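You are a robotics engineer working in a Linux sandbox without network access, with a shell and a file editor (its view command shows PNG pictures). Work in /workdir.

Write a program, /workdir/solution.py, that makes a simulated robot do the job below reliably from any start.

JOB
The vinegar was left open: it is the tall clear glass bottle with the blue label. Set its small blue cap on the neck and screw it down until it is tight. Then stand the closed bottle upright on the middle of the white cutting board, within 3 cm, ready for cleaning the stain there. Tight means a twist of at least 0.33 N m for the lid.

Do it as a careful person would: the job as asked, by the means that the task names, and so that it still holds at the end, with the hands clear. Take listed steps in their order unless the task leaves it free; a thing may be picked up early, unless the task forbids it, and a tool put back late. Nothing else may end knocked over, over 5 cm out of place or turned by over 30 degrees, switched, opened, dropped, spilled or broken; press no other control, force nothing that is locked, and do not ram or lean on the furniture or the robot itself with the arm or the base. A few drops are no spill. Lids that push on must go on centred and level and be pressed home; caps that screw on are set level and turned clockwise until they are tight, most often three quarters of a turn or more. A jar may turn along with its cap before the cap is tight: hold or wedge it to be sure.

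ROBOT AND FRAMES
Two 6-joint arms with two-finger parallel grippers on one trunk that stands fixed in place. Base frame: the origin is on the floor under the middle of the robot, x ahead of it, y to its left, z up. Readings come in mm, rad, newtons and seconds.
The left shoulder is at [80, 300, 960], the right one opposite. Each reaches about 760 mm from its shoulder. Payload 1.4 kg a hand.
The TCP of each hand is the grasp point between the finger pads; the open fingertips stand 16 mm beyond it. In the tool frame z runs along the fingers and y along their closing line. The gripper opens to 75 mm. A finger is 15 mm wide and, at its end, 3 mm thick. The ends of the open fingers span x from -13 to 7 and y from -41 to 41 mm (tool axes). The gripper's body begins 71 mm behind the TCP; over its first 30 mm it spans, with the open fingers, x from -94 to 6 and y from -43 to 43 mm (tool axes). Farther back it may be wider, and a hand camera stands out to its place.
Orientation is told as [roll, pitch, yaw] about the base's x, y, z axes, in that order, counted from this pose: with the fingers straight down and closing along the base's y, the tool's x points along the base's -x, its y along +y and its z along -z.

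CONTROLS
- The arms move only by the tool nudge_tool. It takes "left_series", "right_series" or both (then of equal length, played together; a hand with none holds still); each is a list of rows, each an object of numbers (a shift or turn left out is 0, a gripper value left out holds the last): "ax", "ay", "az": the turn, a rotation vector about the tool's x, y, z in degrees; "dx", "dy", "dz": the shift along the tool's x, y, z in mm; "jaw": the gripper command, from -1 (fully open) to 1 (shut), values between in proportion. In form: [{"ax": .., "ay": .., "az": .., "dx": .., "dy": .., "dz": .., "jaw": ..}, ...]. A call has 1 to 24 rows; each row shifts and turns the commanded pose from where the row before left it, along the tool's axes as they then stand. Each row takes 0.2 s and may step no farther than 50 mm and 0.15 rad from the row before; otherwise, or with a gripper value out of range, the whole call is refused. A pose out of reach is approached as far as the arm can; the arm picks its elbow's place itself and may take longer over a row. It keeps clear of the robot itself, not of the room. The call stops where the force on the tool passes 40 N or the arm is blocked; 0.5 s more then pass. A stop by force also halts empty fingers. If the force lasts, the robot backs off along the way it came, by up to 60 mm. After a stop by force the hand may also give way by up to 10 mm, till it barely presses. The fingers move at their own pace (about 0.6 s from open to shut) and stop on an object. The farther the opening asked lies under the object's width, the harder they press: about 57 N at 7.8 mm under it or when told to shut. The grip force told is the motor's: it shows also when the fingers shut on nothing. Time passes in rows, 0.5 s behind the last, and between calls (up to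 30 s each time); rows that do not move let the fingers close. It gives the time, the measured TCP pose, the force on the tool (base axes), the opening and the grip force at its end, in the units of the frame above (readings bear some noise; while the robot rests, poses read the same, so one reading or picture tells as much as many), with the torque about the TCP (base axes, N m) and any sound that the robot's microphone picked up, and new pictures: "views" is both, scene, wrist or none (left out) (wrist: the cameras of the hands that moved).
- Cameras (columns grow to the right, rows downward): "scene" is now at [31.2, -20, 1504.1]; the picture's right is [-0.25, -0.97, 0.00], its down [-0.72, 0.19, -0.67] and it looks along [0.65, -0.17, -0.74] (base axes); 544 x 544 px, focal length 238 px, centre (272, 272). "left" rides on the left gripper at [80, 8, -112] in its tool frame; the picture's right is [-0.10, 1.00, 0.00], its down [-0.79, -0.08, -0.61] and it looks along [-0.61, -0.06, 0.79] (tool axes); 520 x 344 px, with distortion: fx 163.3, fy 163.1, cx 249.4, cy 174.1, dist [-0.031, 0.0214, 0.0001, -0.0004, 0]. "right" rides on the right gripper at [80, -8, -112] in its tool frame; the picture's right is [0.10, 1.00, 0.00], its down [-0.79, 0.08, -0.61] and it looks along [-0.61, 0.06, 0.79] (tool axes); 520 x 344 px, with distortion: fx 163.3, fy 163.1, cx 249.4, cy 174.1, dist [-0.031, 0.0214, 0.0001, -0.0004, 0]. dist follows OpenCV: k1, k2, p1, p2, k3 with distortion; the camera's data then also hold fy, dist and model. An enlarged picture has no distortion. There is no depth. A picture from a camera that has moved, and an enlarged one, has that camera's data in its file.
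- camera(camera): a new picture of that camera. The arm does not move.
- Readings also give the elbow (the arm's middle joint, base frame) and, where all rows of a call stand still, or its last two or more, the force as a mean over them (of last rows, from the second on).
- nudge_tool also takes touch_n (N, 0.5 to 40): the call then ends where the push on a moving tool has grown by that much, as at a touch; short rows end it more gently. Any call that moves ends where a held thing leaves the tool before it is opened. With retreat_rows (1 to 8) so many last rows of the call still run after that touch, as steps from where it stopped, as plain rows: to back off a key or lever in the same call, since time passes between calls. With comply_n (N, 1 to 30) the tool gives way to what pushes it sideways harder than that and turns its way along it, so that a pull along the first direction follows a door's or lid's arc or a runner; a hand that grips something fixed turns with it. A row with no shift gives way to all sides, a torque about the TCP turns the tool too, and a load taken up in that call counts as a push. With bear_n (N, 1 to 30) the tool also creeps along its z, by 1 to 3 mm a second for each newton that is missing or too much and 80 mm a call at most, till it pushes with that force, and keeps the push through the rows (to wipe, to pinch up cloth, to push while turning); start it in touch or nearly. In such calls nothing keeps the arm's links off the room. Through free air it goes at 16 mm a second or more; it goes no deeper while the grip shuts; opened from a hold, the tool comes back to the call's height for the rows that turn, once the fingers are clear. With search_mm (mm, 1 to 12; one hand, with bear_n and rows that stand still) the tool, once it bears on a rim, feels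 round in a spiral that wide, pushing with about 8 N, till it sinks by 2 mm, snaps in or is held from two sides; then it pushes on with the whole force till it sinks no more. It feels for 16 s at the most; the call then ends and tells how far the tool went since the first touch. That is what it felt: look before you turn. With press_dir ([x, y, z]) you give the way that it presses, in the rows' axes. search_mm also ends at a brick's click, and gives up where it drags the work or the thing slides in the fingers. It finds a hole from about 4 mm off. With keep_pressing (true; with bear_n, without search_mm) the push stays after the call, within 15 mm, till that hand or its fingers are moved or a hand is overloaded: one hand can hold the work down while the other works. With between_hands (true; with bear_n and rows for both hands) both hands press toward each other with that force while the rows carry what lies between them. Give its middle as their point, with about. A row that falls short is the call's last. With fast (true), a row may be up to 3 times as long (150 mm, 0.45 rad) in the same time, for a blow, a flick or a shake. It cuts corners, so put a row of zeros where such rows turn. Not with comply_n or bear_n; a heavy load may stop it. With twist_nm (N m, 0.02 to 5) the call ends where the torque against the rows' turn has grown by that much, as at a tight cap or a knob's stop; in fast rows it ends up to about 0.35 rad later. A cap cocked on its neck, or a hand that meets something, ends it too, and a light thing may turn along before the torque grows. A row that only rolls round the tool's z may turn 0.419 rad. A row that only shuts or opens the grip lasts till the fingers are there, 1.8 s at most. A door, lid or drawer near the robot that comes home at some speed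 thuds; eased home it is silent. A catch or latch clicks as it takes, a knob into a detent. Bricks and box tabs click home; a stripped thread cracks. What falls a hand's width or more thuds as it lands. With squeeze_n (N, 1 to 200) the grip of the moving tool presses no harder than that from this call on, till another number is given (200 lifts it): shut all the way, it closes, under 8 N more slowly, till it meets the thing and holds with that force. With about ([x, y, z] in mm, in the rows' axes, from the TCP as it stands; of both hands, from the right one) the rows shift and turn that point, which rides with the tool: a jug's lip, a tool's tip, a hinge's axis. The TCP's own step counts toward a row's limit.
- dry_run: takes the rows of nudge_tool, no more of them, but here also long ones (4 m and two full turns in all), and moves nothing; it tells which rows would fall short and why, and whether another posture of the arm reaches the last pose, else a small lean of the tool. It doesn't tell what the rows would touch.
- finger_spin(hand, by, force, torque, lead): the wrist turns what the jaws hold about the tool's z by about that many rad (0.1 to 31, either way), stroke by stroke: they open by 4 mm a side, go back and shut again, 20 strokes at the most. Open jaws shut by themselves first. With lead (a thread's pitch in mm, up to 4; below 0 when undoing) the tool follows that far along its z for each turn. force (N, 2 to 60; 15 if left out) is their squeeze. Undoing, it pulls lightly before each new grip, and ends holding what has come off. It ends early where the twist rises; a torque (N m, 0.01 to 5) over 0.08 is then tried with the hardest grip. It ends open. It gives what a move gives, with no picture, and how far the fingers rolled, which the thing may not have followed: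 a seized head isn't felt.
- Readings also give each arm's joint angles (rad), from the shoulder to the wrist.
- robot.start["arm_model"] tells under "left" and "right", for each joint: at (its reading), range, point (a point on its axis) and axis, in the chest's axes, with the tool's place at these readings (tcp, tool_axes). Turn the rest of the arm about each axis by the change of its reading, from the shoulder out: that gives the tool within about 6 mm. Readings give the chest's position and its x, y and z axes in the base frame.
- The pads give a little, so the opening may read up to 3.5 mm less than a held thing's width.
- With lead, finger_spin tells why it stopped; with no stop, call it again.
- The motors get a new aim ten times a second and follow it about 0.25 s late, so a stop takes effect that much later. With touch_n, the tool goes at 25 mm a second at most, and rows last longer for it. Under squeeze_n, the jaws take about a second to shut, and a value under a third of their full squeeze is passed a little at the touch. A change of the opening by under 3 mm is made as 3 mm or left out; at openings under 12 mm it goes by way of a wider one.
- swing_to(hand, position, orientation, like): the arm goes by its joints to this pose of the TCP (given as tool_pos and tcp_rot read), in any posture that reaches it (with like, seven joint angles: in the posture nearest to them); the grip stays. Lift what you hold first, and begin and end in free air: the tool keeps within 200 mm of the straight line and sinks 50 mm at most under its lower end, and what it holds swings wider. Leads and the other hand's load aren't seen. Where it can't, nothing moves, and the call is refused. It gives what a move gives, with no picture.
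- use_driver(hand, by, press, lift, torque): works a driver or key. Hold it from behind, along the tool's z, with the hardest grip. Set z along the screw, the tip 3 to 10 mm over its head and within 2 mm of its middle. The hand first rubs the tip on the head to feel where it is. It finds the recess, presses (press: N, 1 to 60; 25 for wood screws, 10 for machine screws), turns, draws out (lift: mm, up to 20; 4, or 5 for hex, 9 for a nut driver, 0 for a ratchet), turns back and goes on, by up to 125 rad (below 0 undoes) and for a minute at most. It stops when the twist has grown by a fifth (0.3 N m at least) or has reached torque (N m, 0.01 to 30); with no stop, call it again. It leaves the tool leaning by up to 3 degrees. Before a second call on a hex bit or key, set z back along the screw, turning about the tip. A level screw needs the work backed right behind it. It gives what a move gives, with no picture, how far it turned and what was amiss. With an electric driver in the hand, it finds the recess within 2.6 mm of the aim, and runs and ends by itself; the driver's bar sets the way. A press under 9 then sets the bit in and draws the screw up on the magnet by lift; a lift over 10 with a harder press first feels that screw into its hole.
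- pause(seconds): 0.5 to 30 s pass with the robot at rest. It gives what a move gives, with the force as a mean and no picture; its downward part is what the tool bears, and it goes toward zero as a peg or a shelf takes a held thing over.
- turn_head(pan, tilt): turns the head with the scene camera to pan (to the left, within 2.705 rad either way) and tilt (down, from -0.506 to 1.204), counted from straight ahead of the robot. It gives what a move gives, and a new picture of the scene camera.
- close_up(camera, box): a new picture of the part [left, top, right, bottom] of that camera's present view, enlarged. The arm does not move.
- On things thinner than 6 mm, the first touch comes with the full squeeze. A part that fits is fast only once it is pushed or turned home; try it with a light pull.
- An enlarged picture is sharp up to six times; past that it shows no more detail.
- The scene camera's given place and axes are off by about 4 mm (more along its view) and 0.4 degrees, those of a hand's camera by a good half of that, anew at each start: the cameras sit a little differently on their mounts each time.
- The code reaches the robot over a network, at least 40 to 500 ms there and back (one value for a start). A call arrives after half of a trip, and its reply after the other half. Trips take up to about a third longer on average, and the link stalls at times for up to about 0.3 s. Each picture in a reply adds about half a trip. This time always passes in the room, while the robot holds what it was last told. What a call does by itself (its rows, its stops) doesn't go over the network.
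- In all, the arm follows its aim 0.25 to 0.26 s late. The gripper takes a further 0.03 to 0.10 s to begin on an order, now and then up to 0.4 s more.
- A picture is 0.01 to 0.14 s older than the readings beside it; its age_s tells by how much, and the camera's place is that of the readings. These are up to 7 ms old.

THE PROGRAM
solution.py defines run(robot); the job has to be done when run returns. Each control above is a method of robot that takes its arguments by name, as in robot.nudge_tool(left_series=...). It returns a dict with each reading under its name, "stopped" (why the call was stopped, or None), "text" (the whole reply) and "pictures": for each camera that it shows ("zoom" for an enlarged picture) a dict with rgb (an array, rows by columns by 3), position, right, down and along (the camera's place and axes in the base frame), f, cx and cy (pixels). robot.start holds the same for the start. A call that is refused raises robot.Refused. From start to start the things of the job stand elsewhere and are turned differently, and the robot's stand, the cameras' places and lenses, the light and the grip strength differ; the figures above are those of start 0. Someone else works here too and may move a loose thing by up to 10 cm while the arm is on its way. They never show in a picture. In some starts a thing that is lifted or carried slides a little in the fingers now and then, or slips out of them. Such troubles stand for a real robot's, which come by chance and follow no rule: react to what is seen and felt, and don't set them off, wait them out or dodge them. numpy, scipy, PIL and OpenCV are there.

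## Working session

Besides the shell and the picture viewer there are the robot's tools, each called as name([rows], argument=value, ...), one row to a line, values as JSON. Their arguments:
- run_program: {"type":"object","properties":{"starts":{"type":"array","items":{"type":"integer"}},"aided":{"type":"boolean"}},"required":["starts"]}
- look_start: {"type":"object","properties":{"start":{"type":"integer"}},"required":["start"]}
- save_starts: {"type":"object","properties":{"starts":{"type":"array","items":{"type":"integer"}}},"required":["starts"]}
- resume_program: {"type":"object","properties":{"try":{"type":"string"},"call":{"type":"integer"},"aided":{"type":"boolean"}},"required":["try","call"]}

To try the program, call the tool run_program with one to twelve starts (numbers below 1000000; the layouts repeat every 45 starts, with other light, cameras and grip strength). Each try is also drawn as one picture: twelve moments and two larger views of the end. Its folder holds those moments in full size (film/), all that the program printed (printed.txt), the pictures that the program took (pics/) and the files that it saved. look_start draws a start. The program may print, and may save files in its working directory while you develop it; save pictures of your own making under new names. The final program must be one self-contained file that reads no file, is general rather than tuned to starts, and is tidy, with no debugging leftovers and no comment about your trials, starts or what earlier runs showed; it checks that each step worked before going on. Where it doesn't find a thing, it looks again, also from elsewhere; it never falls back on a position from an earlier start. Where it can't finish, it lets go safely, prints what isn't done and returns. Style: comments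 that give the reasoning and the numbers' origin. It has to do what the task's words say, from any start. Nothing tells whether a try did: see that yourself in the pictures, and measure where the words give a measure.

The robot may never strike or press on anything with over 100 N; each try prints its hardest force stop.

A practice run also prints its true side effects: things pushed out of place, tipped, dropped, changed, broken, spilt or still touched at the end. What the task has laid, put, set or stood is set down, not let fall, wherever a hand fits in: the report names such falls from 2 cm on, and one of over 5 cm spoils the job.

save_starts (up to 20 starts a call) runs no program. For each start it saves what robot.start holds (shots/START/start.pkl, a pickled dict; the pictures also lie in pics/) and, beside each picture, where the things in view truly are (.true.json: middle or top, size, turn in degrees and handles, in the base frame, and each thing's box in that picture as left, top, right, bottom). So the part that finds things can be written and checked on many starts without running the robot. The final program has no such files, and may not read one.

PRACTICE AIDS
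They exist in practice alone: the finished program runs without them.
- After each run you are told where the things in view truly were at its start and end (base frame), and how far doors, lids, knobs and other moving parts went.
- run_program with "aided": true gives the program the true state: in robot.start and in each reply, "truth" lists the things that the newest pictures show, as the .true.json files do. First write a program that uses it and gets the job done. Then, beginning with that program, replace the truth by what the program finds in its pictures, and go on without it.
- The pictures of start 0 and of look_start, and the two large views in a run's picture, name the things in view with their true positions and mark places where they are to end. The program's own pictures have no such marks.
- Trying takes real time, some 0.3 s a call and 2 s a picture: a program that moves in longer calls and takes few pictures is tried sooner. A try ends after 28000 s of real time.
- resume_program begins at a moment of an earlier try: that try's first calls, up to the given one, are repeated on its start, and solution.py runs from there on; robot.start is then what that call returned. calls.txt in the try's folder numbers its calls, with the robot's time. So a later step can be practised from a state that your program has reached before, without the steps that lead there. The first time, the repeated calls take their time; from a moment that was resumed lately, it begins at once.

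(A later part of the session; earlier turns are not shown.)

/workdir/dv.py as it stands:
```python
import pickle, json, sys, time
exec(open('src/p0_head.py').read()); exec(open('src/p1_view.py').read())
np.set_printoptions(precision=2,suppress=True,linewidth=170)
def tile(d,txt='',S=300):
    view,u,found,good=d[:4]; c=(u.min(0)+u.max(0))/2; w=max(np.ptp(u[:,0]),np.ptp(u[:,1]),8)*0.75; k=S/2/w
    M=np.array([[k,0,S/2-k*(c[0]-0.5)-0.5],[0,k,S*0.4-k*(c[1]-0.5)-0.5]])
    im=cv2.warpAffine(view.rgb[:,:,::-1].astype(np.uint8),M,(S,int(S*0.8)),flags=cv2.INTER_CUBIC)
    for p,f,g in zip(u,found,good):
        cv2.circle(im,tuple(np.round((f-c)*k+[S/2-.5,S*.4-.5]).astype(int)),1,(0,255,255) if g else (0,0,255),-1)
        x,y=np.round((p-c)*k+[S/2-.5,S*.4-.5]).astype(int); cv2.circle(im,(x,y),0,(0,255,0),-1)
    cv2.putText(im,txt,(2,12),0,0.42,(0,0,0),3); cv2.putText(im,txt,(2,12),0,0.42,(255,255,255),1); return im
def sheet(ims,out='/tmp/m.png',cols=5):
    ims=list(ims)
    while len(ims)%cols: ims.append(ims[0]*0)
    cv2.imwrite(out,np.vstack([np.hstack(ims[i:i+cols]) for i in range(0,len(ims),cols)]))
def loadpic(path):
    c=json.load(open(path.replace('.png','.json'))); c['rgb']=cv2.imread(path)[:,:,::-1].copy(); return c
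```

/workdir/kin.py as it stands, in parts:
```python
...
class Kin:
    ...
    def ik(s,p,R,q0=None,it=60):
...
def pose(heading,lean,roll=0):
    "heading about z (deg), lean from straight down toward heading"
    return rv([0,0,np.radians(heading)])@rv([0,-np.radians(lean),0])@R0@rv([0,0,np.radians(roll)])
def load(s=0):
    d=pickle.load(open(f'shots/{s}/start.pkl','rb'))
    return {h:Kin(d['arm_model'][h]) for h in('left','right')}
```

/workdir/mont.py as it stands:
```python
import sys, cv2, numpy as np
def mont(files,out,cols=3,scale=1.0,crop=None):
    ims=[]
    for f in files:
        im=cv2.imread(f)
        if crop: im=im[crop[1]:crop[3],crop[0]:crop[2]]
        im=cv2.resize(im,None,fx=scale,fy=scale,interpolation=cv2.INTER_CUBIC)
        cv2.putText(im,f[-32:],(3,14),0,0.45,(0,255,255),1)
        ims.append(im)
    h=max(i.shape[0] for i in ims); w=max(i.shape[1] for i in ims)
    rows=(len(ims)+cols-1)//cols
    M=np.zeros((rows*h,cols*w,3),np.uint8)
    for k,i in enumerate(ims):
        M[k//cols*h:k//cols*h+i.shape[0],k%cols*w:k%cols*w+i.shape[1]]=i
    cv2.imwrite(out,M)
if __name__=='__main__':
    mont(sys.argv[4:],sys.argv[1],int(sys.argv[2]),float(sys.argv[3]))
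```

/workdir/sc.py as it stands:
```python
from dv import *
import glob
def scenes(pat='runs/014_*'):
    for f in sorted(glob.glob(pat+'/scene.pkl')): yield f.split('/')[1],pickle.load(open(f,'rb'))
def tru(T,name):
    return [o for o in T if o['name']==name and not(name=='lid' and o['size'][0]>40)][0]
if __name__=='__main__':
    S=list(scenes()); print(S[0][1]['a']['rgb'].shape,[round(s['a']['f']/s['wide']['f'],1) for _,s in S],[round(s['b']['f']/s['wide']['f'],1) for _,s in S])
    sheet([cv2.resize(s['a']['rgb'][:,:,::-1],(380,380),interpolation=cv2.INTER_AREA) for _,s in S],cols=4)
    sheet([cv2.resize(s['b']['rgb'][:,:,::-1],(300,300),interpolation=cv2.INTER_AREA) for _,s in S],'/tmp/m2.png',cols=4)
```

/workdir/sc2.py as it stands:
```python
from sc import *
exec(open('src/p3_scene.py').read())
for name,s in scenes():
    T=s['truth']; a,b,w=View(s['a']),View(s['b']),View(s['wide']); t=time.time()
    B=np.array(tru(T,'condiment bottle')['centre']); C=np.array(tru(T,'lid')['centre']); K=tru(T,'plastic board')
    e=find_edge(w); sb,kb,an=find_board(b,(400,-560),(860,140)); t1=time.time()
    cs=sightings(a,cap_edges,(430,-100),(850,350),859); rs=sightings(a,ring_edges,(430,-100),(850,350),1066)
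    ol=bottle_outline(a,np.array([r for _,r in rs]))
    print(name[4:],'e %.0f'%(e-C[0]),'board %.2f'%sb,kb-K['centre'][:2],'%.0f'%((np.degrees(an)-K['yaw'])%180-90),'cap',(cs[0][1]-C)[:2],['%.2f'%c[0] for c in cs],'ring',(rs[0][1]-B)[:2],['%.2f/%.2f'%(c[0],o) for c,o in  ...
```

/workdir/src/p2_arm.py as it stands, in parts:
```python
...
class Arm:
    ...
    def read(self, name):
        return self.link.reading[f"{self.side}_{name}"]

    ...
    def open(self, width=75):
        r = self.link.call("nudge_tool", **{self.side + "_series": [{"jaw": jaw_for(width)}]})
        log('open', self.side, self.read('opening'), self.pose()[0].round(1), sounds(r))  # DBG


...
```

```bash
cd /workdir; python3 - <<'E'
s=open('sc.py').read()
s=s.replace("yield f.split('/')[1],pickle.load(open(f,'rb'))","""
        P=pickle.load(open(f,'rb')); n=int(f.split('/')[1].split('start')[1])%45
        for g in glob.glob(f'shots/{n}/pics/*scene.true.json'):
            j=json.load(open(g)); P['truth']=P['truth']+(j if isinstance(j,list) else j['things'])
        yield f.split('/')[1],P""")
open('sc.py','w').write(s)
E
ls shots/0/pics; python3 sc2.py
```

```text
000_left.json
000_left.png
000_left.true.json
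000_right.json
000_right.png
000_right.true.json
000_scene.json
000_scene.png
000_scene.true.json
start0 e -106 board 0.46 [ 4.1  -0.91] 0 cap [ 0.5 -2. ] ['0.74', '0.40', '0.39', '0.29'] ring [-3.   0.5] ['0.73/0.88', '0.32/0.27', '0.31/0.23', '0.26/0.30'] 1.4 0.1
start10 e -108 board 0.43 [ 5.19 -1.81] 0 cap [1.  0.5] ['0.72', '0.58', '0.32', '0.32'] ring [2.  2.5] ['0.71/0.89', '0.41/0.22', '0.39/0.29', '0.25/0.30'] 1.3 0.1
start13 e -110 board 0.42 [-0.68  0.19] 0 cap [-2. -4.] ['0.71', '0.36', '0.32', '0.30'] ring [-4.5 -3. ] ['0.75/0.88', '0.34/0.32', '0.33/0.35', '0.27/0.25'] 1.4 0.1
start19 e -108 board 0.41 [ 2.19 -6.81] 0 cap [ 1. -6.] ['0.72', '0.53', '0.45', '0.30'] ring [ 0.5 -6.5] ['0.66/0.89', '0.50/0.20', '0.34/0.17', '0.26/0.26'] 1.3 0.1
start24 e -106 board 0.45 [ 3.2  -2.76] 0 cap [ 4.5 -3.5] ['0.74', '0.14', '0.12', '0.12'] ring [ 2. -4.] ['0.74/0.90', '0.26/0.28', '0.23/0.20', '0.22/0.20'] 1.3 0.1
start28 e -106 board 0.49 [4.19 4.19] 0 cap [3.  3.5] ['0.75', '0.15', '0.14', '0.11'] ring [2.5 3.5] ['0.70/0.81', '0.29/0.37', '0.24/0.34', '0.23/0.39'] 1.4 0.1
start31 e -114 board 0.42 [-0.88  2.13] -1 cap [-5.5  0.5] ['0.70', '0.53', '0.28', '0.22'] ring [-6.5  2. ] ['0.70/0.88', '0.51/0.25', '0.36/0.20', '0.28/0.26'] 1.3 0.1
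start32 e -104 board 0.40 [ 9.19 -6.81] 0 cap [ 4.  -3.5] ['0.70', '0.58', '0.39', '0.38'] ring [ 1. -2.] ['0.68/0.87', '0.41/0.25', '0.40/0.22', '0.24/0.27'] 1.2 0.1
start34 e -108 board 0.45 [4.53 0.96] 0 cap [2.5 3.5] ['0.73', '0.34', '0.22', '0.21'] ring [2.5 2. ] ['0.75/0.89', '0.24/0.26', '0.24/0.20', '0.24/0.21'] 1.3 0.1
start36 e -104 board 0.44 [6.19 2.19] 0 cap [3.5 0. ] ['0.74', '0.52', '0.37', '0.32'] ring [-0.5 -0.5] ['0.74/0.82', '0.54/0.18', '0.24/0.59', '0.24/0.29'] 1.3 0.1
start4 e -116 board 0.47 [-4.69 -3.2 ] -1 cap [-3.5 -0.5] ['0.71', '0.41', '0.25', '0.20'] ring [-5.  -0.5] ['0.72/0.86', '0.29/0.40', '0.25/0.37', '0.25/0.27'] 1.3 0.1
start44 e -114 board 0.46 [-5.23  3.49] -1 cap [-5.5  2. ] ['0.74', '0.24', '0.21', '0.21'] ring [-7.   1.5] ['0.74/0.89', '0.40/0.19', '0.29/0.25', '0.26/0.34'] 1.3 0.1
```

```bash
cd /workdir; cat > /tmp/r.py <<'E'
import sys; sys.path.insert(0,'/workdir')
from kin import *
K=load(2)
def mx(k,sy,az,z,lean,m,dh=0):
    q=None
    for d in range(600,820,4):
        p=np.array([60+d*np.cos(np.radians(az)),sy+d*np.sin(np.radians(az)),z]); q,e=k.ik(p,pose(az+dh,lean),q,it=40)
        if e>1 or q[2]<m: return d-4
for z,leans in ((1047,(75,80,85,90,95,100)),(938,(70,)),(975,(85,90))):
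    print(z,[(l,mx(K['left'],300,-22,z,l,0.5),mx(K['left'],300,-22,z,l,0.3),mx(K['left'],300,-22,z,l,0.05)) for l in leans])
q,e=K['left'].ik(np.array([748,0,1047.]),pose(-23,90)); print(q,e)
E
python3 /tmp/r.py; ls runs/008_start2/pics | sed -n 1,60p | grep png | tr '\n' ' '; python3 mont.py /tmp/m.png 2 1.3 $(ls runs/008_start2/pics/*right.png | tail -4)
```

```text
1047 [(75, 712, 716, 720), (80, 728, 732, 736), (85, 744, 748, 748), (90, 752, 756, 760), (95, 760, 764, 768), (100, 768, 772, 772)]
938 [(70, 732, 736, 736)]
975 [(85, 760, 764, 764), (90, 768, 772, 772)]
[ 4.14018801e-01  1.12903314e+00  6.09618101e-01 -1.67946328e-01
  1.58339326e+00 -5.28636826e-05] 0.00449123580391447
000_left.png 000_right.png 000_scene.png 001_scene.png 002_scene.png 003_left.png 006_left.png 009_left.png 010_right.png 014_right.png 016_right.png 019_right.png 020_zoom.png 027_right.png 028_zoom.png 031_right.png 034_right.png 035_scene.png 037_scene.png 039_left.png 040_zoom.png 042_left.png 043_zoom.png 048_scene.png 050_scene.png 052_left.png 053_zoom.png 054_scene.png 061_left.png 062_zoom.png 
```

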